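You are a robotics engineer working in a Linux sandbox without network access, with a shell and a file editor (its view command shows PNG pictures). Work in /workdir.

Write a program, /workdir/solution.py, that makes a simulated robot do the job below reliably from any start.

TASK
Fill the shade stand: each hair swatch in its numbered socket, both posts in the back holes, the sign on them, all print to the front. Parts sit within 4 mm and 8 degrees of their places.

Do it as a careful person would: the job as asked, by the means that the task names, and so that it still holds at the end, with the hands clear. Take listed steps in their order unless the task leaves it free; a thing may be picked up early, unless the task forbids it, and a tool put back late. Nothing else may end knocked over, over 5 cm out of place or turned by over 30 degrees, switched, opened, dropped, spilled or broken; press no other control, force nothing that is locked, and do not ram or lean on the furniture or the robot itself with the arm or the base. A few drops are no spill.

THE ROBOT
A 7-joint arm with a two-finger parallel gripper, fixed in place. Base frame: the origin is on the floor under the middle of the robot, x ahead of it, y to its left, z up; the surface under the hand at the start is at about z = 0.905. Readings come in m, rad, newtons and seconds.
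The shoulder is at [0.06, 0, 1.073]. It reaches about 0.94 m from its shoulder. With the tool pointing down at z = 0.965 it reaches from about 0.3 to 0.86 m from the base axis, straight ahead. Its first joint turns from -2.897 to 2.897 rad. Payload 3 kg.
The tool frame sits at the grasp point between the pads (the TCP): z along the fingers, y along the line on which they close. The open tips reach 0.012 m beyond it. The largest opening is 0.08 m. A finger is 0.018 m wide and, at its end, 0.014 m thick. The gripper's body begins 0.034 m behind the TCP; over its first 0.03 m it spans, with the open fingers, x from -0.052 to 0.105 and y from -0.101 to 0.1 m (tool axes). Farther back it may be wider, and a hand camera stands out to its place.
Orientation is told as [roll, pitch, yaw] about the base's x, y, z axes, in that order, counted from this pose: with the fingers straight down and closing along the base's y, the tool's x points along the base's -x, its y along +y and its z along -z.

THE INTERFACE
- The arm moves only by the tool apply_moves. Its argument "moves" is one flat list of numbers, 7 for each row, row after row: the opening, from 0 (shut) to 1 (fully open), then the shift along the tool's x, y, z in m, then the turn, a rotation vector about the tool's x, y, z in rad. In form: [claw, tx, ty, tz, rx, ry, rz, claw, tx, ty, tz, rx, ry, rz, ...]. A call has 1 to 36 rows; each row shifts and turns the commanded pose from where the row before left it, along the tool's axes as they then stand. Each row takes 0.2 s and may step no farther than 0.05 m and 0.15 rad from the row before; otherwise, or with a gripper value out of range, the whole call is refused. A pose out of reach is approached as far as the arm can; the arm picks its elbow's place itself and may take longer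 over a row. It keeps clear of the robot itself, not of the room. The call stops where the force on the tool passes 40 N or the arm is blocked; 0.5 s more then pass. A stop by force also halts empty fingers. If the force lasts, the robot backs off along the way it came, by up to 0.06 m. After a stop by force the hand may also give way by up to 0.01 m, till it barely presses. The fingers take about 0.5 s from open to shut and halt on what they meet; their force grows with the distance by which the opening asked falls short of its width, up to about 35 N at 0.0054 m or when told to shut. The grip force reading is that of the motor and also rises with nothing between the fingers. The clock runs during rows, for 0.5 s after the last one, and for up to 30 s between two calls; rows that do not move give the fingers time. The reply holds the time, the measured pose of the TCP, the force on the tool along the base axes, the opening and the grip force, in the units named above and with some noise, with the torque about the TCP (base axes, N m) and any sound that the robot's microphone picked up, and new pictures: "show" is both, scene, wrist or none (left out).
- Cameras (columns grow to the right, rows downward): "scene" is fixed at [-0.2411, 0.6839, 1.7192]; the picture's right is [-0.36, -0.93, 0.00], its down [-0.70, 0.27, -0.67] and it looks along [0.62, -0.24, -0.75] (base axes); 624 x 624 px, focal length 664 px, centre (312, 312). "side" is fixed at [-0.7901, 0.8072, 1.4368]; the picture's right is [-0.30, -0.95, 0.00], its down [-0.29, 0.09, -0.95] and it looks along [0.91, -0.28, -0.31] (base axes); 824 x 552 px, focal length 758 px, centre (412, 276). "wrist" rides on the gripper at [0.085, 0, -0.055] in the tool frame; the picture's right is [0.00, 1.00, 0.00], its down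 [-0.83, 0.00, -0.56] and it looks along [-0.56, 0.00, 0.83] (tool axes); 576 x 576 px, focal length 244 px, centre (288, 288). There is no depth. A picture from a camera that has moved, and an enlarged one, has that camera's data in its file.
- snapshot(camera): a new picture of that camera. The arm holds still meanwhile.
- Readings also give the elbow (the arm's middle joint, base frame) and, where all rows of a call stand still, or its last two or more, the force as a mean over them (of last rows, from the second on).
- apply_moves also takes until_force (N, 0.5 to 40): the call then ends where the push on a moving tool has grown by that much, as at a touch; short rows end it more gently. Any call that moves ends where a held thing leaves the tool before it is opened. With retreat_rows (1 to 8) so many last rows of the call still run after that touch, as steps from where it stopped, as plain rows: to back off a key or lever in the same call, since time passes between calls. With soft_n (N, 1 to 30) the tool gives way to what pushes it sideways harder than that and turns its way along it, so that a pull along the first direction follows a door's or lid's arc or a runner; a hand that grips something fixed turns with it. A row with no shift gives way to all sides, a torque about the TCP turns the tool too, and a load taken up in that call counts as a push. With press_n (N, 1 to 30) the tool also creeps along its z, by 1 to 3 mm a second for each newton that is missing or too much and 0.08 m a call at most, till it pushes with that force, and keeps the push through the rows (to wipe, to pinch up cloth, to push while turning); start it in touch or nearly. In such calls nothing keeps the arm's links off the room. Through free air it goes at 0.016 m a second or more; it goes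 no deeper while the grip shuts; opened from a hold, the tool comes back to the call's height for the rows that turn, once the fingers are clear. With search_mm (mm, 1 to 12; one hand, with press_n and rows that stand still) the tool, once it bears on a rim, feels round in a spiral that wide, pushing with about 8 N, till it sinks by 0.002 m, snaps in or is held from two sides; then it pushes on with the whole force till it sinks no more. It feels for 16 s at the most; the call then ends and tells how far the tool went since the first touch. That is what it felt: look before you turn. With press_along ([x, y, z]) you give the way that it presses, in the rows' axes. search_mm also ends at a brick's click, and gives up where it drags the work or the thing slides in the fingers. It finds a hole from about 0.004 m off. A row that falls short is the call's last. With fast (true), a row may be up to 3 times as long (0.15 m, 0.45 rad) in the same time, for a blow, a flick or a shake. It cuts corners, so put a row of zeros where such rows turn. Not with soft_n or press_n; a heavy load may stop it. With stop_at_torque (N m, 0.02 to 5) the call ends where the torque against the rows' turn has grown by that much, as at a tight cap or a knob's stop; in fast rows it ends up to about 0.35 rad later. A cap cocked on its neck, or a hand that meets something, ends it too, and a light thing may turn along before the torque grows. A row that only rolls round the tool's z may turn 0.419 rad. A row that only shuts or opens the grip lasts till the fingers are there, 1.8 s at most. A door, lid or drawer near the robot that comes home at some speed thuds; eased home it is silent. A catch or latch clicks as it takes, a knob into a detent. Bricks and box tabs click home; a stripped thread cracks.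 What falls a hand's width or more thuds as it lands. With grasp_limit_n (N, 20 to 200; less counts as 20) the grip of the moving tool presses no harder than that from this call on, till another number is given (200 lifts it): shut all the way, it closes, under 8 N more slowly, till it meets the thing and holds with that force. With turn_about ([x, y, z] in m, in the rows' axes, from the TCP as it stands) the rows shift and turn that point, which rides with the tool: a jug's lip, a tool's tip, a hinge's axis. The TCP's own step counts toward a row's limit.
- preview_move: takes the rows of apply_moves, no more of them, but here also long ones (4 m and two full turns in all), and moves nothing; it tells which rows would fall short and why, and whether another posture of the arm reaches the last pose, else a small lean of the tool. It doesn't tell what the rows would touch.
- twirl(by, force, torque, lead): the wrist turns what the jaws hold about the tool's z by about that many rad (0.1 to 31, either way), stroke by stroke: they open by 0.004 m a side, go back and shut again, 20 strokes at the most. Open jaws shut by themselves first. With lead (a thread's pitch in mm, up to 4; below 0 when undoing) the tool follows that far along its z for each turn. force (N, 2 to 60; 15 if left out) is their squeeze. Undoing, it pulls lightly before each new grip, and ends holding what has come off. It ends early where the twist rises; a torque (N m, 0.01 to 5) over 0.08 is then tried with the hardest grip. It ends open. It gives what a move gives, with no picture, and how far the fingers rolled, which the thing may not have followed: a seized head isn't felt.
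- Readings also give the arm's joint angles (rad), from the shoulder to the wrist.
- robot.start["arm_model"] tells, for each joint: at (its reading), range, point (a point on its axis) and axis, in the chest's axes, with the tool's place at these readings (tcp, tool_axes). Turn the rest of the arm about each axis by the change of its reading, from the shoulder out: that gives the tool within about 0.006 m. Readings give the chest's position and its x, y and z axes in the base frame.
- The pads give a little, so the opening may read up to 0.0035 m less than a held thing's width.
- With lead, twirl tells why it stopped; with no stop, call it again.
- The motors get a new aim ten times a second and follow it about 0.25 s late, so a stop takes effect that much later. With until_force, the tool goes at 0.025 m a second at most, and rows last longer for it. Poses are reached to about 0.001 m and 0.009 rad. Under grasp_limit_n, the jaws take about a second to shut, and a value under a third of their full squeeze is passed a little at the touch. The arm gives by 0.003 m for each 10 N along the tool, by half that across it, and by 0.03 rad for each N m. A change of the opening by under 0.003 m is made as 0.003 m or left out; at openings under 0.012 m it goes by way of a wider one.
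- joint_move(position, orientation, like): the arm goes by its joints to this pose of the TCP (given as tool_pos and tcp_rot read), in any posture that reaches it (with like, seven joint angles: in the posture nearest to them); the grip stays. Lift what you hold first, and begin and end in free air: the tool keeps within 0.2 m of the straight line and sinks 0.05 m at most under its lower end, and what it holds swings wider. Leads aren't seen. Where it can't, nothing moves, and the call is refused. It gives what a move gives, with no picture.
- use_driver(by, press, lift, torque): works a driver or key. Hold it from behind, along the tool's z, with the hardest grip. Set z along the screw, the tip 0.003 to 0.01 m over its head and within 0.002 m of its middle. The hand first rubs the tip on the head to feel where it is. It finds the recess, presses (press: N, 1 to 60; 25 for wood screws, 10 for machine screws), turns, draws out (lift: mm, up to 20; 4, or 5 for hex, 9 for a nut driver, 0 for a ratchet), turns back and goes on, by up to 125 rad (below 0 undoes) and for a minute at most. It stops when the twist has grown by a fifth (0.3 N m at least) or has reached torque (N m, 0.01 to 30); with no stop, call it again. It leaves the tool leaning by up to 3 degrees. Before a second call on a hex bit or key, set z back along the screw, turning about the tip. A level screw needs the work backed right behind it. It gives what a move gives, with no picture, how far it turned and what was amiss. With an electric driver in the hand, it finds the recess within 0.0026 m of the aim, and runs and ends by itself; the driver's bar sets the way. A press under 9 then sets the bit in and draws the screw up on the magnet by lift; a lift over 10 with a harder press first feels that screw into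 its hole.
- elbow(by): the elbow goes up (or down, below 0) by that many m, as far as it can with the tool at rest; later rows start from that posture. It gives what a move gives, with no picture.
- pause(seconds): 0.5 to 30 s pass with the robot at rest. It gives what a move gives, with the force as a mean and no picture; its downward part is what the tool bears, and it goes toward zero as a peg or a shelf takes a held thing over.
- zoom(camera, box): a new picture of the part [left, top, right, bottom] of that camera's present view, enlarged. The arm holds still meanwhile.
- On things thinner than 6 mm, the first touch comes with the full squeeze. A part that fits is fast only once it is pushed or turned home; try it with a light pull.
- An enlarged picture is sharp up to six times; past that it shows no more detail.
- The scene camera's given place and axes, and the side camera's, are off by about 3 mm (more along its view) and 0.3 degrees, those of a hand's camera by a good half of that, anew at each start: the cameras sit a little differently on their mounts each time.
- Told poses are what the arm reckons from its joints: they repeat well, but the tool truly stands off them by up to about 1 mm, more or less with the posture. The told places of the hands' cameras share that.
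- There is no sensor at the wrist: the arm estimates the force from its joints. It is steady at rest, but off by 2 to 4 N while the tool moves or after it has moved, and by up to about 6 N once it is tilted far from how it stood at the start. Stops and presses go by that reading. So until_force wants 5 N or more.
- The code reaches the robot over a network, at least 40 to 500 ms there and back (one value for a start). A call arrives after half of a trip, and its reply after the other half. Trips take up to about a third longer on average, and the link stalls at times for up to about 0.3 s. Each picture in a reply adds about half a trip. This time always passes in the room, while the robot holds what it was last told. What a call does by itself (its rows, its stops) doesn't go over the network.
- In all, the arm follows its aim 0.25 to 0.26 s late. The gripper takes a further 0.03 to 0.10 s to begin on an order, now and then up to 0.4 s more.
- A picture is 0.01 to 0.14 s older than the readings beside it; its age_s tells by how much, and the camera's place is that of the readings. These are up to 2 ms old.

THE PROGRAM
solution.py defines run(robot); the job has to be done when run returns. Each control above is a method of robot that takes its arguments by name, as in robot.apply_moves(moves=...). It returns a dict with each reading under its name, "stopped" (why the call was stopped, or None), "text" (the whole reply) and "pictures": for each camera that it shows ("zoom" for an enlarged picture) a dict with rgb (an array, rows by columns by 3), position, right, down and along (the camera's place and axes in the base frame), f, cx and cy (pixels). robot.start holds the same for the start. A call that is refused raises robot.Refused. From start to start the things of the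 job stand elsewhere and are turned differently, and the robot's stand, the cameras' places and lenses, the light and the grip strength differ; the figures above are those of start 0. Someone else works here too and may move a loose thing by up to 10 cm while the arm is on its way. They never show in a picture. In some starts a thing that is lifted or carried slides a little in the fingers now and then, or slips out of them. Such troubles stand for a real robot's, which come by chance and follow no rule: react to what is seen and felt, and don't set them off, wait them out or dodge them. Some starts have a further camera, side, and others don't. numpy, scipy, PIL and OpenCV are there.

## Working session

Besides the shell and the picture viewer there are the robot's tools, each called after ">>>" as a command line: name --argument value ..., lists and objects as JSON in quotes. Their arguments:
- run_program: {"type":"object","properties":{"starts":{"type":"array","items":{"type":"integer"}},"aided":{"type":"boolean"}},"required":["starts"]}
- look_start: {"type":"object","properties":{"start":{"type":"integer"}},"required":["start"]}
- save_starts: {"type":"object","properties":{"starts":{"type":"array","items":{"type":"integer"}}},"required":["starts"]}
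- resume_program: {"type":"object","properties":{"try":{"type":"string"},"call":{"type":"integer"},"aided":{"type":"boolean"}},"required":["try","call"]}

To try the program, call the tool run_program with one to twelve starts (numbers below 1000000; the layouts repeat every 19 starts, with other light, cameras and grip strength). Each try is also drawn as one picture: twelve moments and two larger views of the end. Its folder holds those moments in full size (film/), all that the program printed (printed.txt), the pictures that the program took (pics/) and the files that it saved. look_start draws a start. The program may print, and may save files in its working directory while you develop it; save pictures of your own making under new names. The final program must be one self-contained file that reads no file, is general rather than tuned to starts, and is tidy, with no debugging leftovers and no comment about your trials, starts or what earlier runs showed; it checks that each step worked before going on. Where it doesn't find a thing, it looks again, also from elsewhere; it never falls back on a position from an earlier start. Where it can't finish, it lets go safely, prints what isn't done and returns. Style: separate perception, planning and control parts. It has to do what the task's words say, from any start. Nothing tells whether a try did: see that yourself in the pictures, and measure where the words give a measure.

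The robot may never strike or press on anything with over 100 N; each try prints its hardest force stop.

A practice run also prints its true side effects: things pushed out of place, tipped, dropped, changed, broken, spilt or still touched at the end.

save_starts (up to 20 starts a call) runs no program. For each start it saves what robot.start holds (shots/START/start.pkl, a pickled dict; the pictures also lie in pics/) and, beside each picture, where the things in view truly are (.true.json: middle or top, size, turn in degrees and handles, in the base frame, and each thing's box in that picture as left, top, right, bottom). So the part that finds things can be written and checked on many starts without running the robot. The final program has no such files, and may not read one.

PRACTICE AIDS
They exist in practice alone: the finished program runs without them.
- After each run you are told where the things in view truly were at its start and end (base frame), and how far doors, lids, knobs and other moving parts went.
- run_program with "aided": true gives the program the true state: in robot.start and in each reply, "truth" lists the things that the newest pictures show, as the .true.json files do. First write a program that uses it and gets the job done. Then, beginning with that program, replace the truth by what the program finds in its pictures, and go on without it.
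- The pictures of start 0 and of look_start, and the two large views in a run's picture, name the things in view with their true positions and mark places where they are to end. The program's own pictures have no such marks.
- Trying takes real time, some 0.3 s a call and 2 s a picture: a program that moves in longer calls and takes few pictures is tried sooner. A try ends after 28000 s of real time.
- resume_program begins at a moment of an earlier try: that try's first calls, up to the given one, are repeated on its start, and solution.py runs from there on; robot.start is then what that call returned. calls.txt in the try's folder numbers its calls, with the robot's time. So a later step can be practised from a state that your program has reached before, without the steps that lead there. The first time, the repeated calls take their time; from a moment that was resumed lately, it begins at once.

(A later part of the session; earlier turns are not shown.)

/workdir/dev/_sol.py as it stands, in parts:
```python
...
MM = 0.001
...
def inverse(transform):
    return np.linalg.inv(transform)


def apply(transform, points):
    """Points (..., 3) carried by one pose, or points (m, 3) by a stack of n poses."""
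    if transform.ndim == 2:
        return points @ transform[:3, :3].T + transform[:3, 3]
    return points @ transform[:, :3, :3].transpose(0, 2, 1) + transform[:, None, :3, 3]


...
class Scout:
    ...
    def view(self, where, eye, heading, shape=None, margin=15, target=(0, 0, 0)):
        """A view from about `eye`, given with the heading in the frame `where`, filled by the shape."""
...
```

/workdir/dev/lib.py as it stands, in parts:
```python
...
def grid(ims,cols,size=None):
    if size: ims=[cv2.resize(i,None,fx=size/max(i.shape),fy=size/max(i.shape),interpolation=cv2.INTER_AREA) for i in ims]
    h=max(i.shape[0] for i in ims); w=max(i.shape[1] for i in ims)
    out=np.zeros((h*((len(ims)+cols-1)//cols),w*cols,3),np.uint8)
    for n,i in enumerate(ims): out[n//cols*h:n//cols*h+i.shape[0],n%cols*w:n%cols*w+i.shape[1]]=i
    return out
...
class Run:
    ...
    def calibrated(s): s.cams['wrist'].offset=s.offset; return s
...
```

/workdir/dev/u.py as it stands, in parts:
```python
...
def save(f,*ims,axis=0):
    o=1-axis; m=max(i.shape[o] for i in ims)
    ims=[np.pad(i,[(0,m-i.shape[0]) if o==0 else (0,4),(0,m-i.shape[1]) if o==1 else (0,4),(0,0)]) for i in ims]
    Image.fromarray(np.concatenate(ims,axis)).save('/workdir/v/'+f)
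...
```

>>> run_program --starts '[1,2,5,8,9,11,13,16]' --aided true

```text
start 1: the program ran to its end; ended at 827 s after 563 calls; force stops 0; side effects: shade sign on the floor; picture: runs/014_start1/film.png
truly, at the start (base frame, m): black hair swatch middle [0.613, 0.081, 0.952], turned -61.0 degrees; brown hair swatch middle [0.174, 0.519, 0.952], turned -46.0 degrees; red hair swatch middle [0.67, 0.163, 0.952], turned -61.0 degrees; orange hair swatch middle [0.208, 0.613, 0.952], turned -46.0 degrees; gold hair swatch middle [0.113, 0.582, 0.952], turned -46.0 degrees; cream hair swatch middle [0.592, 0.12, 0.952], turned -61.0 degrees; grey hair swatch middle [0.239, 0.581, 0.952], turned -46.0 degrees; pink hair swatch middle [0.634, 0.043, 0.952], turned -61.0 degrees; purple hair swatch middle [0.205, 0.487, 0.952], turned -46.0 degrees; blue hair swatch middle [0.57, 0.158, 0.952], turned -61.0 degrees; teal hair swatch middle [0.692, 0.125, 0.952], turned -61.0 degrees; green hair swatch middle [0.143, 0.551, 0.952], turned -46.0 degrees; gold sign post middle [0.178, 0.645, 0.972], turned -46.0 degrees; gold sign post middle [0.713, 0.086, 0.972], turned -61.0 degrees; black shade sign middle [0.411, 0.259, 0.93], turned -38.0 degrees; black shade stand middle [0.445, 0.374, 0.935], turned -45.0 degrees
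truly, at the end (base frame, m): black hair swatch middle [0.339, 0.43, 0.96], turned -45.0 degrees; brown hair swatch middle [0.371, 0.398, 0.96], turned -45.0 degrees; red hair swatch middle [0.365, 0.312, 0.913], turned -42.0 degrees; orange hair swatch middle [0.209, 0.613, 0.952], turned -45.0 degrees; gold hair swatch middle [0.468, 0.301, 0.96], turned -45.0 degrees; cream hair swatch middle [0.502, 0.268, 0.96], turned -45.0 degrees; grey hair swatch middle [0.372, 0.464, 0.99], turned -45.0 degrees; pink hair swatch middle [0.404, 0.431, 0.99], turned -45.0 degrees; purple hair swatch middle [0.437, 0.399, 0.99], turned -44.0 degrees; blue hair swatch middle [0.469, 0.366, 0.99], turned -45.0 degrees; teal hair swatch middle [0.502, 0.334, 0.99], turned -45.0 degrees; green hair swatch middle [0.143, 0.55, 0.952], turned -45.0 degrees; gold sign post middle [0.408, 0.478, 1.003], turned 45.0 degrees; gold sign post middle [0.549, 0.336, 1.003], turned 44.0 degrees; black shade sign middle [0.387, 0.133, 0.011], turned -71.0 degrees; black shade stand middle [0.445, 0.374, 0.935], turned -45.0 degrees
DROP swatch 3 [ -9. -34. 102.]
swatch 3: it slipped out of the fingers; looking again.
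   lies (array([-12., -69.,  45.]), 73)
DROP swatch 4 [-336.    1.   34.]
swatch 4: it slipped out of the fingers; looking again.
   lies (array([-337.,    3.,   47.]), 0)
DROP swatch 12 [-338.  -88.   64.]
swatch 12: it slipped out of the fingers; looking again.
   lies (array([-339.,  -89.,   47.]), 0)
DROP swatch 11 [69. 13. 97.]
swatch 11: it slipped out of the fingers; looking again.
   lies (array([68., 12., 85.]), 0)
right post: it is not where it was; looking again.
DROP sign [ 43. -68. 202.]
sign: it slipped out of the fingers; looking again.
   lies (array([ 129., -211., -894.]), 90)
Not done: swatch 3 is not in its place; swatch 4 is not in its place; swatch 11 is not in its place; swatch 12 is not in its place; sign is not in its place.
cpu 35.8 calls 565

start 2: the program ran to its end; ended at 746 s after 508 calls; force stops 0; side effects: swatch blue on the floor; picture: runs/014_start2/film.png
truly, at the start (base frame, m): black hair swatch middle [0.562, 0.089, 0.952], turned -46.0 degrees; brown hair swatch middle [0.158, 0.522, 0.952], turned -27.0 degrees; red hair swatch middle [0.596, 0.184, 0.952], turned -46.0 degrees; orange hair swatch middle [0.159, 0.622, 0.952], turned -27.0 degrees; gold hair swatch middle [0.079, 0.561, 0.952], turned -27.0 degrees; cream hair swatch middle [0.531, 0.121, 0.952], turned -46.0 degrees; grey hair swatch middle [0.198, 0.602, 0.952], turned -27.0 degrees; pink hair swatch middle [0.592, 0.058, 0.952], turned -46.0 degrees; purple hair swatch middle [0.197, 0.502, 0.952], turned -27.0 degrees; blue hair swatch middle [0.501, 0.153, 0.952], turned -46.0 degrees; teal hair swatch middle [0.626, 0.152, 0.952], turned -46.0 degrees; green hair swatch middle [0.119, 0.542, 0.952], turned -27.0 degrees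; gold sign post middle [0.12, 0.642, 0.972], turned -27.0 degrees; gold sign post middle [0.657, 0.12, 0.972], turned -46.0 degrees; black shade sign middle [0.312, 0.325, 0.93], turned -52.0 degrees; wooden swatch holder middle [0.159, 0.572, 0.916], turned -27.0 degrees
truly, at the end (base frame, m): black hair swatch middle [0.304, 0.466, 0.96], turned -45.0 degrees; brown hair swatch middle [0.335, 0.434, 0.96], turned -45.0 degrees; red hair swatch middle [0.392, 0.31, 0.913], turned -131.0 degrees; orange hair swatch middle [0.401, 0.369, 0.96], turned -45.0 degrees; gold hair swatch middle [0.433, 0.336, 0.96], turned -45.0 degrees; cream hair swatch middle [0.422, 0.281, 0.918], turned 40.0 degrees; grey hair swatch middle [0.337, 0.499, 0.99], turned -45.0 degrees; pink hair swatch middle [0.466, 0.21, 0.913], turned -69.0 degrees; purple hair swatch middle [0.402, 0.435, 0.99], turned -45.0 degrees; blue hair swatch middle [0.428, 0.004, 0.008], turned 145.0 degrees; teal hair swatch middle [0.467, 0.37, 0.99], turned -45.0 degrees; green hair swatch middle [0.499, 0.337, 0.99], turned -45.0 degrees; gold sign post middle [0.262, 0.547, 0.916], turned -27.0 degrees; gold sign post middle [0.514, 0.372, 1.003], turned 135.0 degrees; black shade sign middle [0.312, 0.325, 0.93], turned -52.0 degrees; wooden swatch holder middle [0.159, 0.574, 0.916], turned -27.0 degrees
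truly, parts that move: first purple clip jaw turns from 0 (shut) to 28 (open) degrees: -0 at the start, -0 to -0 on the way, -0 at the end
DROP swatch 3 [-24. -35.  55.]
swatch 3: it slipped out of the fingers; looking again.
   lies (array([ 51., -50.,  38.]), 94)
DROP swatch 6 [215. -82. 127.]
swatch 6: it slipped out of the fingers; looking again.
   lies (array([ 99., -83.,  13.]), 79)
DROP swatch 10 [ 221. -103.  102.]
swatch 10: it slipped out of the fingers; looking again.
   lies (array([ 299., -275., -897.]), 94)
DROP left post [-252.  -37.  133.]
left post: it slipped out of the fingers; looking again.
   lies (array([-202.,   -8.,   11.]), 94)
swatch 8: it slipped out of the fingers; looking again.
   lies (array([ 181., -102.,    8.]), 94)
Not done: swatch 3 is not in its place; swatch 6 is not in its place; swatch 8 is not in its place; swatch 10 is not in its place; left post is not in its place; sign is not in its place.
cpu 31.1 calls 510

start 5: the program ran to its end; ended at 1026 s after 592 calls; force stops 0; side effects: none; picture: runs/014_start5/film.png
truly, at the start (base frame, m): black hair swatch middle [0.684, 0.165, 0.952], turned -15.0 degrees; brown hair swatch middle [0.269, 0.539, 0.952], turned -46.0 degrees; red hair swatch middle [0.665, 0.264, 0.952], turned -15.0 degrees; orange hair swatch middle [0.303, 0.633, 0.952], turned -46.0 degrees; gold hair swatch middle [0.208, 0.602, 0.952], turned -46.0 degrees; cream hair swatch middle [0.641, 0.177, 0.952], turned -15.0 degrees; grey hair swatch middle [0.334, 0.602, 0.952], turned -46.0 degrees; pink hair swatch middle [0.726, 0.154, 0.952], turned -15.0 degrees; purple hair swatch middle [0.3, 0.507, 0.952], turned -46.0 degrees; blue hair swatch middle [0.599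, 0.188, 0.952], turned -15.0 degrees; teal hair swatch middle [0.707, 0.252, 0.952], turned -15.0 degrees; green hair swatch middle [0.239, 0.57, 0.952], turned -46.0 degrees; gold sign post middle [0.272, 0.665, 0.972], turned -46.0 degrees; gold sign post middle [0.75, 0.241, 0.972], turned -15.0 degrees; black shade sign middle [0.449, 0.355, 0.93], turned -38.0 degrees; wooden swatch holder middle [0.286, 0.586, 0.916], turned -46.0 degrees
truly, at the end (base frame, m): black hair swatch middle [0.409, 0.502, 0.96], turned -45.0 degrees; brown hair swatch middle [0.442, 0.469, 0.96], turned -45.0 degrees; red hair swatch middle [0.474, 0.436, 0.96], turned -45.0 degrees; orange hair swatch middle [0.507, 0.404, 0.96], turned -45.0 degrees; gold hair swatch middle [0.474, 0.391, 0.918], turned 130.0 degrees; cream hair swatch middle [0.64, 0.127, 0.913], turned 91.0 degrees; grey hair swatch middle [0.443, 0.535, 0.99], turned -45.0 degrees; pink hair swatch middle [0.726, 0.153, 0.952], turned -23.0 degrees; purple hair swatch middle [0.301, 0.508, 0.952], turned -46.0 degrees; blue hair swatch middle [0.54, 0.437, 0.99], turned -45.0 degrees; teal hair swatch middle [0.572, 0.405, 0.99], turned -45.0 degrees; green hair swatch middle [0.605, 0.372, 0.99], turned -45.0 degrees; gold sign post middle [0.478, 0.549, 1.003], turned -45.0 degrees; gold sign post middle [0.749, 0.242, 0.972], turned -11.0 degrees; black shade sign middle [0.449, 0.355, 0.93], turned -38.0 degrees; wooden swatch holder middle [0.286, 0.586, 0.916], turned -46.0 degrees
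DROP swatch 6 [ 279. -100.   95.]
swatch 6: it slipped out of the fingers; looking again.
   lies (array([ 313., -136.,    8.]), 94)
DROP swatch 7 [-114.   13.   70.]
swatch 7: it slipped out of the fingers; looking again.
   lies (array([-115.,   13.,   85.]), 0)
DROP swatch 9 [-196. -109.   35.]
swatch 9: it slipped out of the fingers; looking again.
   lies (array([-196., -107.,   47.]), 0)
DROP swatch 5 [ 13. -45. 134.]
swatch 5: it slipped out of the fingers; looking again.
   lies (array([  9., -67.,  13.]), 90)
DROP right post [308.  22. 105.]
right post: it slipped out of the fingers; looking again.
   lies (array([308.,  22.,  67.]), 0)
swatch 8: the fingers met something; looking again.
swatch 8: the fingers met something; looking again.
swatch 8: the fingers met something; looking again.
swatch 8: the fingers met something; looking again.
swatch 8: the fingers met something; looking again.
DROP swatch 8 [356. -56.  35.]
swatch 8: it slipped out of the fingers; looking again.
   lies (array([356., -57.,  47.]), 0)
Not done: swatch 5 is not in its place; swatch 6 is not in its place; swatch 7 is not in its place; swatch 8 is not in its place; swatch 9 is not in its place; right post is not in its place; sign is not in its place.
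cpu 35.3 calls 594

start 8: the program ran to its end; ended at 944 s after 593 calls; force stops 0; side effects: swatch purple on the floor; picture: runs/014_start8/film.png
truly, at the start (base frame, m): black hair swatch middle [0.534, 0.261, 0.952], turned -69.0 degrees; brown hair swatch middle [0.097, 0.631, 0.952], turned -42.0 degrees; red hair swatch middle [0.602, 0.334, 0.952], turned -69.0 degrees; orange hair swatch middle [0.124, 0.727, 0.952], turned -42.0 degrees; gold hair swatch middle [0.031, 0.69, 0.952], turned -42.0 degrees; cream hair swatch middle [0.518, 0.302, 0.952], turned -69.0 degrees; grey hair swatch middle [0.157, 0.698, 0.952], turned -42.0 degrees; pink hair swatch middle [0.549, 0.22, 0.952], turned -69.0 degrees; purple hair swatch middle [0.129, 0.601, 0.952], turned -42.0 degrees; blue hair swatch middle [0.502, 0.343, 0.952], turned -69.0 degrees; teal hair swatch middle [0.618, 0.293, 0.952], turned -69.0 degrees; green hair swatch middle [0.064, 0.66, 0.952], turned -42.0 degrees; gold sign post middle [0.091, 0.756, 0.972], turned -42.0 degrees; gold sign post middle [0.633, 0.252, 0.972], turned -69.0 degrees; black shade sign middle [0.245, 0.442, 0.93], turned -44.0 degrees; wooden swatch holder middle [0.11, 0.679, 0.916], turned -42.0 degrees
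truly, at the end (base frame, m): black hair swatch middle [0.268, 0.573, 0.96], turned -45.0 degrees; brown hair swatch middle [0.3, 0.54, 0.96], turned -44.0 degrees; red hair swatch middle [0.333, 0.507, 0.96], turned -45.0 degrees; orange hair swatch middle [0.429, 0.356, 0.913], turned -106.0 degrees; gold hair swatch middle [0.397, 0.442, 0.96], turned -45.0 degrees; cream hair swatch middle [0.554, 0.32, 0.934], turned -64.0 degrees; grey hair swatch middle [0.302, 0.605, 0.99], turned -45.0 degrees; pink hair swatch middle [0.551, 0.219, 0.952], turned -69.0 degrees; purple hair swatch middle [-0.426, 0.235, 0.008], turned -93.0 degrees; blue hair swatch middle [0.399, 0.508, 0.99], turned -45.0 degrees; teal hair swatch middle [0.617, 0.293, 0.952], turned -69.0 degrees; green hair swatch middle [0.064, 0.661, 0.952], turned -42.0 degrees; gold sign post middle [0.336, 0.62, 1.003], turned -45.0 degrees; gold sign post middle [0.478, 0.478, 1.003], turned -45.0 degrees; black shade sign middle [0.406, 0.549, 1.071], turned -45.0 degrees; wooden swatch holder middle [0.111, 0.68, 0.916], turned -42.0 degrees
DROP swatch 4 [  8. -33. 134.]
swatch 4: it slipped out of the fingers; looking again.
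   lies (array([152., -74.,   8.]), 94)
DROP swatch 6 [253. -50.  51.]
swatch 6: it slipped out of the fingers; looking again.
   lies (array([266., -11.,  29.]), 93)
DROP swatch 9 [-234. -112.   48.]
swatch 9: it slipped out of the fingers; looking again.
   lies (array([-367., -764., -897.]), 94)
DROP swatch 12 [-321. -117.   34.]
swatch 12: it slipped out of the fingers; looking again.
   lies (array([-321., -117.,   47.]), 0)
DROP left post [-239.  -23.   31.]
left post: it slipped out of the fingers; looking again.
DROP swatch 11 [330.  15.  33.]
swatch 11: it slipped out of the fingers; looking again.
   lies (array([329.,  14.,  47.]), 0)
DROP swatch 8 [334. -84.  35.]
swatch 8: it slipped out of the fingers; looking again.
   lies (array([335., -85.,  47.]), 0)
Not done: swatch 4 is not in its place; swatch 6 is not in its place; swatch 8 is not in its place; swatch 9 is not in its place; swatch 11 is not in its place; swatch 12 is not in its place.
cpu 39.1 calls 595

start 9: the program ran to its end; ended at 769 s after 550 calls; force stops 0; side effects: none; picture: runs/014_start9/film.png
truly, at the start (base frame, m): black hair swatch middle [0.611, 0.222, 0.952], turned -51.0 degrees; brown hair swatch middle [0.226, 0.625, 0.952], turned -54.0 degrees; red hair swatch middle [0.654, 0.312, 0.952], turned -51.0 degrees; orange hair swatch middle [0.272, 0.714, 0.952], turned -54.0 degrees; gold hair swatch middle [0.173, 0.696, 0.952], turned -54.0 degrees; cream hair swatch middle [0.584, 0.256, 0.952], turned -51.0 degrees; grey hair swatch middle [0.298, 0.678, 0.952], turned -54.0 degrees; pink hair swatch middle [0.639, 0.187, 0.952], turned -51.0 degrees; purple hair swatch middle [0.252, 0.589, 0.952], turned -54.0 degrees; blue hair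 swatch middle [0.556, 0.29, 0.952], turned -51.0 degrees; teal hair swatch middle [0.681, 0.278, 0.952], turned -51.0 degrees; green hair swatch middle [0.2, 0.66, 0.952], turned -54.0 degrees; gold sign post middle [0.246, 0.749, 0.972], turned -54.0 degrees; gold sign post middle [0.709, 0.243, 0.972], turned -51.0 degrees; black shade sign middle [0.386, 0.384, 0.93], turned -50.0 degrees; wooden swatch holder middle [0.249, 0.669, 0.916], turned -54.0 degrees
truly, at the end (base frame, m): black hair swatch middle [0.374, 0.537, 0.96], turned -45.0 degrees; brown hair swatch middle [0.406, 0.504, 0.96], turned -44.0 degrees; red hair swatch middle [0.439, 0.472, 0.96], turned -45.0 degrees; orange hair swatch middle [0.273, 0.715, 0.952], turned -61.0 degrees; gold hair swatch middle [0.504, 0.407, 0.96], turned -45.0 degrees; cream hair swatch middle [0.592, 0.248, 0.94], turned 77.0 degrees; grey hair swatch middle [0.407, 0.571, 0.99], turned -45.0 degrees; pink hair swatch middle [0.544, 0.355, 0.976], turned -49.0 degrees; purple hair swatch middle [0.472, 0.506, 0.99], turned -45.0 degrees; blue hair swatch middle [0.504, 0.473, 0.99], turned -45.0 degrees; teal hair swatch middle [0.682, 0.278, 0.952], turned -51.0 degrees; green hair swatch middle [0.57, 0.408, 0.99], turned -45.0 degrees; gold sign post middle [0.442, 0.585, 1.003], turned -45.0 degrees; gold sign post middle [0.584, 0.443, 1.003], turned 45.0 degrees; black shade sign middle [0.514, 0.514, 1.071], turned -45.0 degrees; wooden swatch holder middle [0.249, 0.669, 0.916], turned -54.0 degrees
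DROP swatch 4 [-312.   18.   63.]
swatch 4: it slipped out of the fingers; looking again.
   lies (array([-312.,   19.,   47.]), 0)
DROP swatch 6 [174. -60. 126.]
swatch 6: it slipped out of the fingers; looking again.
   lies (array([245., -86.,  35.]), 92)
DROP swatch 11 [286.  -0.  35.]
swatch 11: it slipped out of the fingers; looking again.
   lies (array([287.,  -1.,  47.]), 0)
DROP swatch 8 [125. -40. 165.]
swatch 8: it slipped out of the fingers; looking again.
   lies (array([135., -44.,  71.]), 0)
Not done: swatch 4 is not in its place; swatch 6 is not in its place; swatch 8 is not in its place; swatch 11 is not in its place.
cpu 37.7 calls 552

start 11: the program ran to its end; ended at 735 s after 559 calls; force stops 0; side effects: swatch black on the floor; picture: runs/014_start11/film.png
truly, at the start (base frame, m): black hair swatch middle [0.55, 0.112, 0.952], turned -71.0 degrees; brown hair swatch middle [0.199, 0.55, 0.952], turned -37.0 degrees; red hair swatch middle [0.621, 0.183, 0.952], turned -71.0 degrees; orange hair swatch middle [0.218, 0.648, 0.952], turned -37.0 degrees; gold hair swatch middle [0.129, 0.602, 0.952], turned -37.0 degrees; cream hair swatch middle [0.536, 0.154, 0.952], turned -71.0 degrees; grey hair swatch middle [0.253, 0.622, 0.952], turned -37.0 degrees; pink hair swatch middle [0.565, 0.071, 0.952], turned -71.0 degrees; purple hair swatch middle [0.235, 0.523, 0.952], turned -37.0 degrees; blue hair swatch middle [0.522, 0.196, 0.952], turned -71.0 degrees; teal hair swatch middle [0.636, 0.142, 0.952], turned -71.0 degrees; green hair swatch middle [0.164, 0.576, 0.952], turned -37.0 degrees; gold sign post middle [0.183, 0.674, 0.972], turned -37.0 degrees; gold sign post middle [0.65, 0.1, 0.972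], turned -71.0 degrees; black shade sign middle [0.316, 0.333, 0.93], turned -38.0 degrees; black shade stand middle [0.409, 0.409, 0.935], turned -45.0 degrees
truly, at the end (base frame, m): black hair swatch middle [0.611, -0.559, 0.013], turned -165.0 degrees; brown hair swatch middle [0.336, 0.434, 0.96], turned -46.0 degrees; red hair swatch middle [0.368, 0.402, 0.96], turned -45.0 degrees; orange hair swatch middle [0.4, 0.368, 0.96], turned -45.0 degrees; gold hair swatch middle [0.129, 0.602, 0.952], turned -37.0 degrees; cream hair swatch middle [0.465, 0.303, 0.96], turned -45.0 degrees; grey hair swatch middle [0.336, 0.499, 0.99], turned -45.0 degrees; pink hair swatch middle [0.369, 0.467, 0.99], turned -45.0 degrees; purple hair swatch middle [0.401, 0.434, 0.99], turned -45.0 degrees; blue hair swatch middle [0.434, 0.402, 0.99], turned -45.0 degrees; teal hair swatch middle [0.466, 0.369, 0.99], turned -45.0 degrees; green hair swatch middle [0.499, 0.337, 0.99], turned -45.0 degrees; gold sign post middle [0.182, 0.675, 0.973], turned -35.0 degrees; gold sign post middle [0.513, 0.372, 1.003], turned 45.0 degrees; black shade sign middle [0.316, 0.333, 0.93], turned -38.0 degrees; black shade stand middle [0.409, 0.409, 0.935], turned -45.0 degrees
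truly, parts that move: second purple clip jaw turns from 0 (shut) to 28 (open) degrees: -0 at the start, -0 to -0 on the way, -0 at the end
DROP swatch 1 [ 282. -105.  126.]
swatch 1: it slipped out of the fingers; looking again.
   lies (array([ 827., -542., -892.]), 90)
DROP left post [-349.   26.   63.]
left post: it slipped out of the fingers; looking again.
   lies (array([-348.,   28.,   67.]), 0)
swatch 5: the fingers met something; looking again.
swatch 5: the fingers met something; looking again.
DROP right post [388. -48.  35.]
right post: it slipped out of the fingers; looking again.
swatch 5: the fingers met something; looking again.
swatch 5: the fingers met something; looking again.
swatch 5: the fingers met something; looking again.
swatch 5: the fingers met something; looking again.
swatch 5: the fingers met something; looking again.
swatch 5: the fingers met something; looking again.
Not done: swatch 1 is not in its place; swatch 5 is not in its place; left post is not in its place; sign is not in its place.
cpu 46.9 calls 561

start 13: the program ran to its end; ended at 969 s after 678 calls; force stops 0; side effects: none; picture: runs/014_start13/film.png
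truly, at the start (base frame, m): black hair swatch middle [0.589, 0.218, 0.952], turned -49.0 degrees; brown hair swatch middle [0.15, 0.588, 0.952], turned -51.0 degrees; red hair swatch middle [0.627, 0.31, 0.952], turned -49.0 degrees; orange hair swatch middle [0.193, 0.679, 0.952], turned -51.0 degrees; gold hair swatch middle [0.095, 0.656, 0.952], turned -51.0 degrees; cream hair swatch middle [0.56, 0.251, 0.952], turned -49.0 degrees; grey hair swatch middle [0.22, 0.644, 0.952], turned -51.0 degrees; pink hair swatch middle [0.618, 0.185, 0.952], turned -49.0 degrees; purple hair swatch middle [0.178, 0.554, 0.952], turned -51.0 degrees; blue hair swatch middle [0.531, 0.284, 0.952], turned -49.0 degrees; teal hair swatch middle [0.656, 0.277, 0.952], turned -49.0 degrees; green hair swatch middle [0.123, 0.622, 0.952], turned -51.0 degrees; gold sign post middle [0.165, 0.713, 0.972], turned -51.0 degrees; gold sign post middle [0.685, 0.244, 0.972], turned -49.0 degrees; black shade sign middle [0.327, 0.362, 0.93], turned -45.0 degrees; black shade stand middle [0.409, 0.48, 0.935], turned -45.0 degrees
truly, at the end (base frame, m): black hair swatch middle [0.303, 0.537, 0.96], turned -45.0 degrees; brown hair swatch middle [0.335, 0.505, 0.96], turned -45.0 degrees; red hair swatch middle [0.424, 0.438, 0.976], turned -45.0 degrees; orange hair swatch middle [0.584, 0.362, 0.931], turned -139.0 degrees; gold hair swatch middle [0.075, 0.765, 0.913], turned 93.0 degrees; cream hair swatch middle [0.466, 0.374, 0.96], turned -45.0 degrees; grey hair swatch middle [0.336, 0.57, 0.99], turned -45.0 degrees; pink hair swatch middle [0.554, 0.378, 0.918], turned 150.0 degrees; purple hair swatch middle [0.401, 0.506, 0.99], turned -45.0 degrees; blue hair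 swatch middle [0.46, 0.304, 0.913], turned -64.0 degrees; teal hair swatch middle [0.467, 0.441, 0.99], turned -45.0 degrees; green hair swatch middle [0.124, 0.623, 0.952], turned -51.0 degrees; gold sign post middle [0.371, 0.584, 1.003], turned -44.0 degrees; gold sign post middle [0.673, 0.259, 0.97], turned -49.0 degrees; black shade sign middle [0.327, 0.362, 0.93], turned -45.0 degrees; black shade stand middle [0.409, 0.48, 0.935], turned -45.0 degrees
truly, parts that move: second purple clip jaw turns from 0 (shut) to 28 (open) degrees: -0 at the start, -0 to -0 on the way, -0 at the end
DROP swatch 3 [ 31. -22. 102.]
swatch 3: it slipped out of the fingers; looking again.
   lies (array([ 37., -21.,  71.]), 0)
swatch 4: it is not where it was; looking again.
swatch 4: it would not go in; looking again.
   lies (array([288.,  32.,  63.]), 0)
DROP swatch 10 [162. -33. 135.]
swatch 10: it slipped out of the fingers; looking again.
   lies (array([161., -88.,   8.]), 94)
DROP swatch 12 [-303. -102.   34.]
swatch 12: it slipped out of the fingers; looking again.
   lies (array([-302.,  -99.,   47.]), 0)
DROP swatch 5 [-332.  -95.  134.]
swatch 5: it slipped out of the fingers; looking again.
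   lies (array([-437.,  -33.,    8.]), 94)
swatch 11: the fingers met something; looking again.
swatch 11: the fingers met something; looking again.
swatch 11: the fingers met something; looking again.
swatch 11: the fingers met something; looking again.
right post: it is not where it was; looking again.
DROP swatch 8 [186. -32. 166.]
swatch 8: it slipped out of the fingers; looking again.
   lies (array([175.,  31.,  13.]), 94)
Not done: swatch 3 is not in its place; swatch 4 is not in its place; swatch 5 is not in its place; swatch 8 is not in its place; swatch 10 is not in its place; swatch 12 is not in its place; right post is not in its place; sign is not in its place.
cpu 34.8 calls 680

start 16: the program ran to its end; ended at 814 s after 590 calls; force stops 0; side effects: none; picture: runs/014_start16/film.png
truly, at the start (base frame, m): black hair swatch middle [0.543, 0.155, 0.952], turned -34.0 degrees; brown hair swatch middle [0.122, 0.541, 0.952], turned -55.0 degrees; red hair swatch middle [0.556, 0.254, 0.952], turned -34.0 degrees; orange hair swatch middle [0.17, 0.629, 0.952], turned -55.0 degrees; gold hair swatch middle [0.071, 0.613, 0.952], turned -55.0 degrees; cream hair swatch middle [0.506, 0.179, 0.952], turned -34.0 degrees; grey hair swatch middle [0.195, 0.593, 0.952], turned -55.0 degrees; pink hair swatch middle [0.579, 0.13, 0.952], turned -34.0 degrees; purple hair swatch middle [0.147, 0.505, 0.952], turned -55.0 degrees; blue hair swatch middle [0.469, 0.204, 0.952], turned -34.0 degrees; teal hair swatch middle [0.593, 0.229, 0.952], turned -34.0 degrees; green hair swatch middle [0.096, 0.577, 0.952], turned -55.0 degrees; gold sign post middle [0.144, 0.665, 0.972], turned -55.0 degrees; gold sign post middle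 [0.629, 0.205, 0.972], turned -34.0 degrees; black shade sign middle [0.271, 0.282, 0.93], turned -43.0 degrees; wooden swatch holder middle [0.146, 0.585, 0.916], turned -55.0 degrees
truly, at the end (base frame, m): black hair swatch middle [0.233, 0.466, 0.96], turned -45.0 degrees; brown hair swatch middle [0.122, 0.619, 0.919], turned -146.0 degrees; red hair swatch middle [0.534, 0.326, 0.913], turned -117.0 degrees; orange hair swatch middle [0.172, 0.553, 0.934], turned -84.0 degrees; gold hair swatch middle [0.363, 0.337, 0.96], turned -45.0 degrees; cream hair swatch middle [0.481, 0.136, 0.921], turned -33.0 degrees; grey hair swatch middle [0.266, 0.499, 0.99], turned -45.0 degrees; pink hair swatch middle [0.298, 0.467, 0.99], turned -45.0 degrees; purple hair swatch middle [0.331, 0.435, 0.99], turned -45.0 degrees; blue hair swatch middle [0.363, 0.402, 0.99], turned -45.0 degrees; teal hair swatch middle [0.512, 0.23, 0.924], turned 25.0 degrees; green hair swatch middle [0.428, 0.337, 0.99], turned -45.0 degrees; gold sign post middle [0.301, 0.514, 1.003], turned -45.0 degrees; gold sign post middle [0.442, 0.373, 1.003], turned 45.0 degrees; black shade sign middle [0.372, 0.444, 1.071], turned -45.0 degrees; wooden swatch holder middle [0.146, 0.585, 0.916], turned -55.0 degrees
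DROP swatch 2 [-217.  -56.  134.]
swatch 2: it slipped out of the fingers; looking again.
   lies (array([-301.,   -5.,   14.]), 94)
DROP swatch 3 [222.  32. 101.]
swatch 3: it slipped out of the fingers; looking again.
   lies (array([197.,  79.,   8.]), 94)
DROP swatch 4 [-206.   19.  126.]
swatch 4: it slipped out of the fingers; looking again.
   lies (array([-220.,  -16.,   29.]), 87)
DROP swatch 6 [282. -44.  81.]
swatch 6: it slipped out of the fingers; looking again.
   lies (array([294., -93.,  16.]), 109)
DROP swatch 12 [114.  12.  69.]
swatch 12: it slipped out of the fingers; looking again.
   lies (array([114.,  12.,  85.]), 0)
DROP swatch 11 [308.  52.  88.]
swatch 11: it slipped out of the fingers; looking again.
   lies (array([250.,  -4.,  19.]), 90)
Not done: swatch 2 is not in its place; swatch 3 is not in its place; swatch 4 is not in its place; swatch 6 is not in its place; swatch 11 is not in its place; swatch 12 is not in its place.
cpu 32.8 calls 592
```

```bash
cd /workdir/dev && cat > cases.py <<'EOF'
from lib import *
def cases(pattern='014_*'):
    out=[]
    for d in sorted(glob.glob('/workdir/runs/'+pattern)):
        R=Run(d).calibrated()
        for l in R.log:
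            for n in l[2]['notes']:
                if n[0]=='case': out.append((R,n[1],n[2]))
    return out
if __name__=='__main__':
    for k,(R,name,c) in enumerate(cases()):
        t=c['truth']
        print(k,R.d[-8:],name,c['a'],c['b'],c['c'],t and ((apply(inverse(R.stand),np.array(t['centre']))/MM).round(),t['tilt'],t['yaw']))
    print(t)
EOF
python cases.py; cat slip.py; python slip.py '01[0-4]_*' | tail -40
```

```text
0 4_start1 swatch 3 119 134 146 (array([-12., -69.,  45.]), 73, -51.0)
1 4_start1 swatch 4 161 177 189 (array([-337.,    3.,   47.]), 0, -45.0)
2 4_start1 swatch 12 293 313 325 (array([-339.,  -89.,   47.]), 0, -45.0)
3 4_start1 swatch 11 386 401 413 (array([68., 12., 85.]), 0, -45.0)
4 4_start1 sign 541 556 556 (array([ 129., -211., -894.]), 90, -71.0)
5 _start11 swatch 1 69 86 86 (array([ 827., -542., -892.]), 90, -165.0)
6 _start11 left post 280 296 308 (array([-348.,   28.,   67.]), 0, -35.0)
7 _start13 swatch 3 114 129 141 (array([ 37., -21.,  71.]), 0, -46.0)
8 _start13 swatch 4 260 276 289 (array([288.,  32.,  63.]), 0, -49.0)
9 _start13 swatch 10 369 384 397 (array([161., -88.,   8.]), 94, -64.0)
10 _start13 swatch 12 411 428 440 (array([-302.,  -99.,   47.]), 0, -51.0)
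11 _start13 swatch 5 478 493 505 (array([-437.,  -33.,    8.]), 94, 93.0)
12 _start13 swatch 8 614 629 642 (array([175.,  31.,  13.]), 94, 150.0)
13 _start16 swatch 2 94 109 121 (array([-301.,   -5.,   14.]), 94, -146.0)
14 _start16 swatch 3 138 153 166 (array([197.,  79.,   8.]), 94, -117.0)
15 _start16 swatch 4 180 201 213 (array([-220.,  -16.,   29.]), 87, -85.0)
16 _start16 swatch 6 229 244 256 (array([294., -93.,  16.]), 109, -33.0)
17 _start16 swatch 12 343 358 370 (array([114.,  12.,  85.]), 0, -45.0)
18 _start16 swatch 11 432 447 459 (array([250.,  -4.,  19.]), 90, -158.0)
19 4_start2 swatch 3 115 130 142 (array([ 51., -50.,  38.]), 94, -152.0)
20 4_start2 swatch 6 188 203 215 (array([ 99., -83.,  13.]), 79, 40.0)
21 4_start2 swatch 10 274 289 289 (array([ 299., -275., -897.]), 94, 145.0)
22 4_start2 left post 328 349 363 (array([-202.,   -8.,   11.]), 94, -27.0)
23 4_start2 swatch 8 445 460 472 (array([ 181., -102.,    8.]), 94, -69.0)
24 4_start5 swatch 6 165 180 192 (array([ 313., -136.,    8.]), 94, 91.0)
25 4_start5 swatch 7 207 222 234 (array([-115.,   13.,   85.]), 0, -45.0)
26 4_start5 swatch 9 250 266 278 (array([-196., -107.,   47.]), 0, -46.0)
27 4_start5 swatch 5 361 376 388 (array([  9., -67.,  13.]), 90, 130.0)
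28 4_start5 right post 425 440 452 (array([308.,  22.,  67.]), 0, -11.0)
29 4_start5 swatch 8 529 544 556 (array([356., -57.,  47.]), 0, -23.0)
30 4_start8 swatch 4 139 154 167 (array([152., -74.,   8.]), 94, -106.0)
31 4_start8 swatch 6 182 197 209 (array([266., -11.,  29.]), 93, -64.0)
32 4_start8 swatch 9 249 265 265 (array([-367., -764., -897.]), 94, -93.0)
33 4_start8 swatch 12 301 316 329 (array([-321., -117.,   47.]), 0, -42.0)
34 4_start8 swatch 11 407 422 434 (array([329.,  14.,  47.]), 0, -69.0)
35 4_start8 swatch 8 473 488 500 (array([335., -85.,  47.]), 0, -69.0)
36 4_start9 swatch 4 136 153 165 (array([-312.,   19.,   47.]), 0, -61.0)
37 4_start9 swatch 6 181 196 208 (array([245., -86.,  35.]), 92, 77.0)
38 4_start9 swatch 11 364 379 391 (array([287.,  -1.,  47.]), 0, -51.0)
39 4_start9 swatch 8 429 444 456 (array([135., -44.,  71.]), 0, -49.0)
{'name': 'pink hair swatch', 'centre': [0.544, 0.355, 0.976], 'size': [0.026, 0.016, 0.082], 'yaw': -49.0, 'tilt': 0, 'foot_top_z': [0.935, 1.017]}
"""slip.py GLOB: context of slips"""
from lib import *
for d in sorted(glob.glob('/workdir/runs/'+sys.argv[1])):
    R=Run(d); st=R.stand
    for i,(name,kw,r) in enumerate(R.log):
        if name=='apply_moves' and kw['moves'][0]==0 and r['width']<0.005 and R.reading(i-1)['width']>0.005:
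            print(os.path.basename(d),i,(r['stopped'] or '')[:150],[l for l in r['text'].split('\n') if 'hear' in l or 'sound' in l])
            for j in range(i-3,i+1):
                n,k,q=R.log[j]
                if n=='apply_moves': print('    ',j,'/'.join(q['who'][3:6]),len(k['moves'])//7,'t',round(q['time'],1),(apply(inverse(st),R.tool(j)[:3,3])/MM).round(0),f"lean {lean_of(R.tool(j))/DEG:.0f} w {q['width']*1000:.1f} gf {q['gripper_force']:.0f} F {np.round(q['contact_force'],0)}")
012_start15 418 stopped in row 6: the held thing left the tool; the commanded pose is now the measured one []
     416 take/follow/send 9 t 685.0 [197.  26. 116.] lean 1 w 36.0 gf 0 F [-1. -0.  1.]
     417 take/set_opening/send 1 t 686.0 [197.  26. 116.] lean 1 w 11.9 gf 30 F [-1. -1.  1.]
     418 put/move/follow 14 t 687.7 [197.  26. 166.] lean 1 w 0.0 gf 23 F [ 0. -1. -0.]
012_start17 270 stopped in row 6: the held thing left the tool; the commanded pose is now the measured one []
     268 take/follow/send 9 t 416.5 [-358.   11.  108.] lean 1 w 36.0 gf 0 F [ 1. -0. -1.]
     269 take/set_opening/send 1 t 417.5 [-357.   11.  108.] lean 1 w 11.9 gf 38 F [ 0. -1. -1.]
     270 put/move/follow 6 t 419.2 [-357.   11.  160.] lean 1 w 0.0 gf 29 F [ 0. -1. -1.]
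012_start18 344 stopped in row 6: the held thing left the tool; the commanded pose is now the measured one []
     342 take/follow/send 9 t 506.3 [375.  23. 108.] lean 0 w 36.1 gf 0 F [ 2.  1. -0.]
     343 take/set_opening/send 1 t 507.3 [375.  23. 108.] lean 0 w 12.1 gf 24 F [ 1.  0. -0.]
     344 put/move/follow 17 t 508.9 [375.  23. 161.] lean 0 w 0.0 gf 19 F [-1.  0. -2.]
012_start6 310 stopped in row 14: the held thing left the tool; the commanded pose is now the measured one ['heard: thud']
     307 take/set_opening/send 1 t 499.5 [-358. -124.   76.] lean 0 w 10.1 gf 40 F [-2.  1.  1.]
     308 put/move/follow 13 t 502.9 [-358. -124.  204.] lean 0 w 10.1 gf 40 F [ 0. -0. -0.]
     310 put/move/follow 22 t 507.2 [-103.  -71.  203.] lean 0 w 0.0 gf 31 F [-2.  2.  1.]Traceback (most recent call last):
  File "/workdir/dev/slip.py", line 4, in <module>
    R=Run(d); st=R.stand
  File "/workdir/dev/lib.py", line 50, in __init__
    s.d=d; s.log=pickle.load(open(d+'/log.pkl','rb')); s.cams={c:Camera() for c in s.log[0][2]['pictures']}
                             ~~~~^^^^^^^^^^^^^^^^^^^
FileNotFoundError: [Errno 2] No such file or directory: '/workdir/runs/013_start18/log.pkl'
```

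```bash
cd /workdir/dev && ls ../runs | tr '\n' ' '; sed -i 's/    R=Run(d); st=R.stand/    if not os.path.exists(d+"\/log.pkl"): continue\n    R=Run(d); st=R.stand/' slip.py; python slip.py '009_*' | grep -v '^  '; python slip.py '01[0-4]_*' | grep -v '^  '; python slip.py '014_start2'
```

```text
002_start6 003_start3 004_start3 005_start1 006_start1 006_start6 007_start0 007_start14 007_start2 007_start5 008_start6 009_start0 009_start1 009_start14 009_start2 009_start3 009_start4 009_start5 009_start6 009_start7 009_start8 010_start0 010_start10 010_start11 010_start12 010_start13 010_start2 010_start3 010_start4 010_start5 010_start9 011_start0 011_start12 011_start14 011_start3 012_start1 012_start15 012_start16 012_start17 012_start18 012_start2 012_start5 012_start6 012_start8 013_start18 014_start1 014_start11 014_start13 014_start16 014_start2 014_start5 014_start8 014_start9 012_start15 418 stopped in row 6: the held thing left the tool; the commanded pose is now the measured one []
012_start17 270 stopped in row 6: the held thing left the tool; the commanded pose is now the measured one []
012_start18 344 stopped in row 6: the held thing left the tool; the commanded pose is now the measured one []
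012_start6 310 stopped in row 14: the held thing left the tool; the commanded pose is now the measured one ['heard: thud']
014_start1 115  []
014_start1 157  []
014_start1 289  []
014_start1 382  []
014_start1 537  []
014_start11 65  []
014_start11 276  []
014_start13 110  []
014_start13 365  []
014_start13 407  []
014_start13 474  []
014_start13 610  []
014_start16 90  []
014_start16 134  []
014_start16 176  []
014_start16 225  []
014_start16 428  []
014_start2 111  []
014_start2 184  []
014_start2 270  []
014_start2 324  []
014_start2 442 stopped in row 14: the held thing left the tool; the commanded pose is now the measured one ['heard: thud']
014_start5 161  []
014_start5 246  []
014_start5 357  []
014_start5 421  []
014_start8 135  []
014_start8 178  []
014_start8 245  []
014_start8 297  []
014_start8 403  []
014_start8 469  []
014_start9 132  []
014_start9 177  []
014_start9 360  []
014_start9 425  []
014_start2 111  []
     108 take/set_opening/send 1 t 145.4 [291. -28.  76.] lean 10 w 10.4 gf 39 F [2. 2. 2.]
     109 _new_put 31 t 152.3 [-24. -35. 125.] lean 10 w 17.4 gf 0 F [2. 2. 1.]
     111 _new_put/follow/send 1 t 155.2 [-24. -35. 150.] lean 10 w 0.0 gf 27 F [ 2.  1. -0.]
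014_start2 184  []
     181 take/set_opening/send 1 t 268.5 [ 290. -118.   76.] lean 0 w 10.2 gf 39 F [1. 2. 1.]
     182 _new_put 17 t 272.6 [214. -82. 196.] lean 1 w 17.2 gf 0 F [ 1.  0. -0.]
     184 _new_put/follow/send 1 t 275.6 [215. -82. 221.] lean 1 w 0.0 gf 29 F [1. 1. 0.]
014_start2 270  []
     267 take/set_opening/send 1 t 391.1 [ 246. -117.   69.] lean 0 w 11.0 gf 39 F [2. 1. 2.]
     268 _new_put 12 t 394.1 [ 221. -103.  165.] lean 0 w 17.0 gf 0 F [ 1. -1. -2.]
     270 _new_put/follow/send 1 t 396.6 [ 220. -103.  190.] lean 0 w 0.0 gf 30 F [ 3.  1. -1.]
014_start2 324  []
     321 take/set_opening/send 1 t 469.4 [-369.  -40.  108.] lean 0 w 12.0 gf 39 F [ 2.  0. -0.]
     322 _new_put 20 t 474.1 [-252.  -38.  236.] lean 0 w 17.0 gf 0 F [-0.  2. -0.]
     324 _new_put/follow/send 1 t 477.0 [-252.  -38.  261.] lean 0 w 0.0 gf 30 F [2. 1. 0.]
014_start2 442 stopped in row 14: the held thing left the tool; the commanded pose is now the measured one ['heard: thud']
     439 take/follow/send 9 t 644.9 [ 378. -119.   70.] lean 0 w 36.0 gf 0 F [2. 1. 2.]
     440 take/set_opening/send 1 t 645.9 [ 378. -119.   69.] lean 0 w 10.8 gf 39 F [2. 1. 2.]
     441 _new_put/put/move 16 t 649.8 [ 378. -119.  230.] lean 0 w 10.8 gf 39 F [ 2.  0. -3.]
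     442 _new_put/put/move 24 t 653.1 [125. -44. 229.] lean 1 w 0.0 gf 30 F [2. 0. 1.]
```

```bash
cd /workdir/dev && cat > c1.py <<'EOF'
from cases import *
C=cases(); ims=[]
for k in map(int,sys.argv[1:]):
    R,name,c=C[k]; sh=[i for i in R.shots if c['b']<=i<c['c']]
    im=u8(R.view(sh[0])); cv2.putText(im,f'{k} {name}',(5,30),0,1,(255,0,0),2); ims.append(im)
save(grid(ims,4,400))
EOF
python c1.py 0 7 9 11 12 13 14 15 16 18 19 20 22 23 24 27 30 31 37 39
```

```text
Traceback (most recent call last):
  File "/workdir/dev/c1.py", line 6, in <module>
    save(grid(ims,4,400))
    ~~~~^^^^^^^^^^^^^^^^^
  File "/workdir/dev/u.py", line 22, in save
    o=1-axis; m=max(i.shape[o] for i in ims)
                ~~~^^^^^^^^^^^^^^^^^^^^^^^^^
ValueError: max() iterable argument is empty
```

View /workdir/v/a.png

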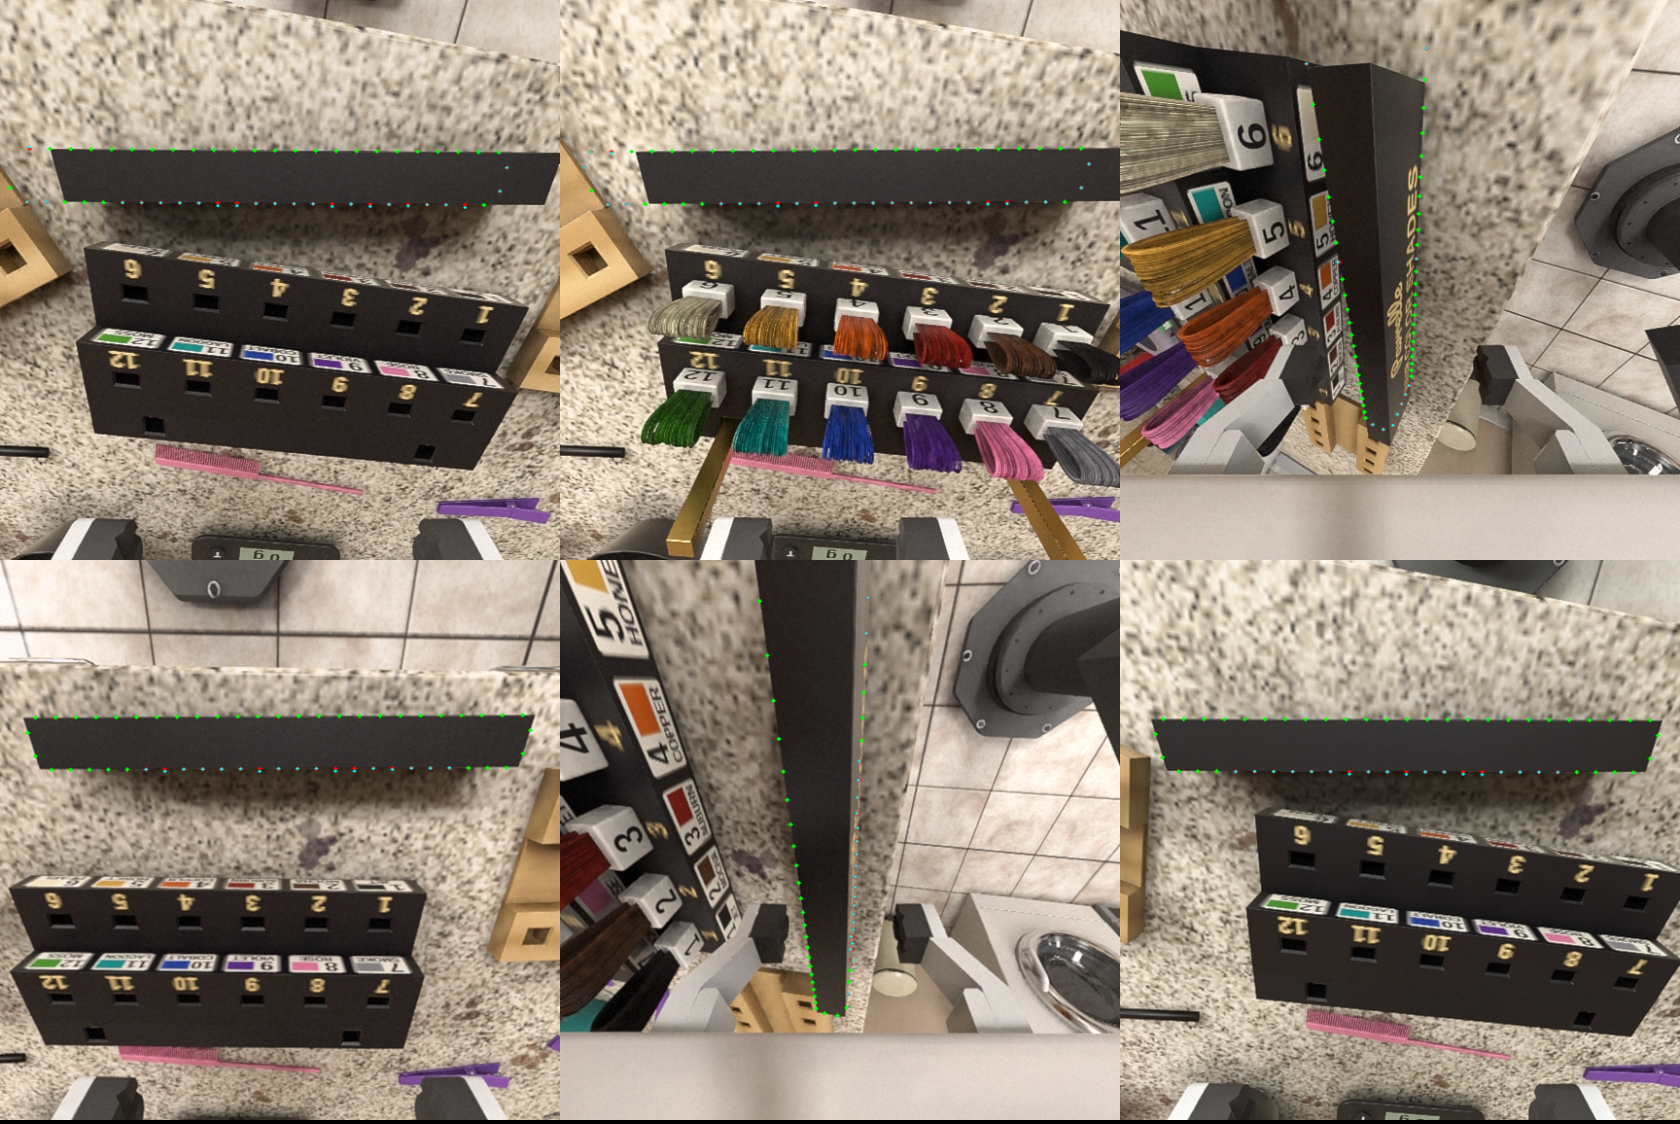

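```bash
cd /workdir/dev && cat u.py | sed -n 15,40p; sed -i 's/^save(grid(ims,4,400))/save("a",[grid(ims,5,330)])/' c1.py; python c1.py 0 7 9 11 12 13 14 15 16 18 19 20 22 23 24 27 30 31 37 39
```

```text
    if grid:
        for u in np.arange(np.ceil(ur[0]/grid)*grid,ur[1],grid):
            x=int(round((u-ur[0])/res)); im[::4,min(x,im.shape[1]-1)]=(0,255,255); cv2.putText(im,f'{u:.0f}',(x+2,12),0,0.35,(255,255,0))
        for v in np.arange(np.ceil(vr[0]/grid)*grid,vr[1],grid):
            y=int(round((vr[1]-v)/res)); im[min(y,im.shape[0]-1),::4]=(0,255,255); cv2.putText(im,f'{v:.0f}',(2,y-2),0,0.35,(255,255,0))
    return im
def save(f,*ims,axis=0):
    o=1-axis; m=max(i.shape[o] for i in ims)
    ims=[np.pad(i,[(0,m-i.shape[0]) if o==0 else (0,4),(0,m-i.shape[1]) if o==1 else (0,4),(0,0)]) for i in ims]
    Image.fromarray(np.concatenate(ims,axis)).save('/workdir/v/'+f)
def ray(pic,x,y):
    d=pic['along']+pic['right']*(x-pic['cx'])/pic['f']+pic['down']*(y-pic['cy'])/pic['f']; return d/np.linalg.norm(d)Traceback (most recent call last):
  File "/workdir/dev/c1.py", line 6, in <module>
    save("a",[grid(ims,5,330)])
    ~~~~^^^^^^^^^^^^^^^^^^^^^^^
  File "/workdir/dev/u.py", line 22, in save
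    o=1-axis; m=max(i.shape[o] for i in ims)
                ~~~^^^^^^^^^^^^^^^^^^^^^^^^^
  File "/workdir/dev/u.py", line 22, in <genexpr>
    o=1-axis; m=max(i.shape[o] for i in ims)
                    ^^^^^^^
AttributeError: 'list' object has no attribute 'shape'
```

```bash
cd /workdir/dev && sed -i 's/^save(.*/save("a.png",grid(ims,5,330))/' c1.py; python c1.py 0 7 9 11 12 13 14 15 16 18 19 20 22 23 24 27 30 31 37 39
```

```text
(no output)
```

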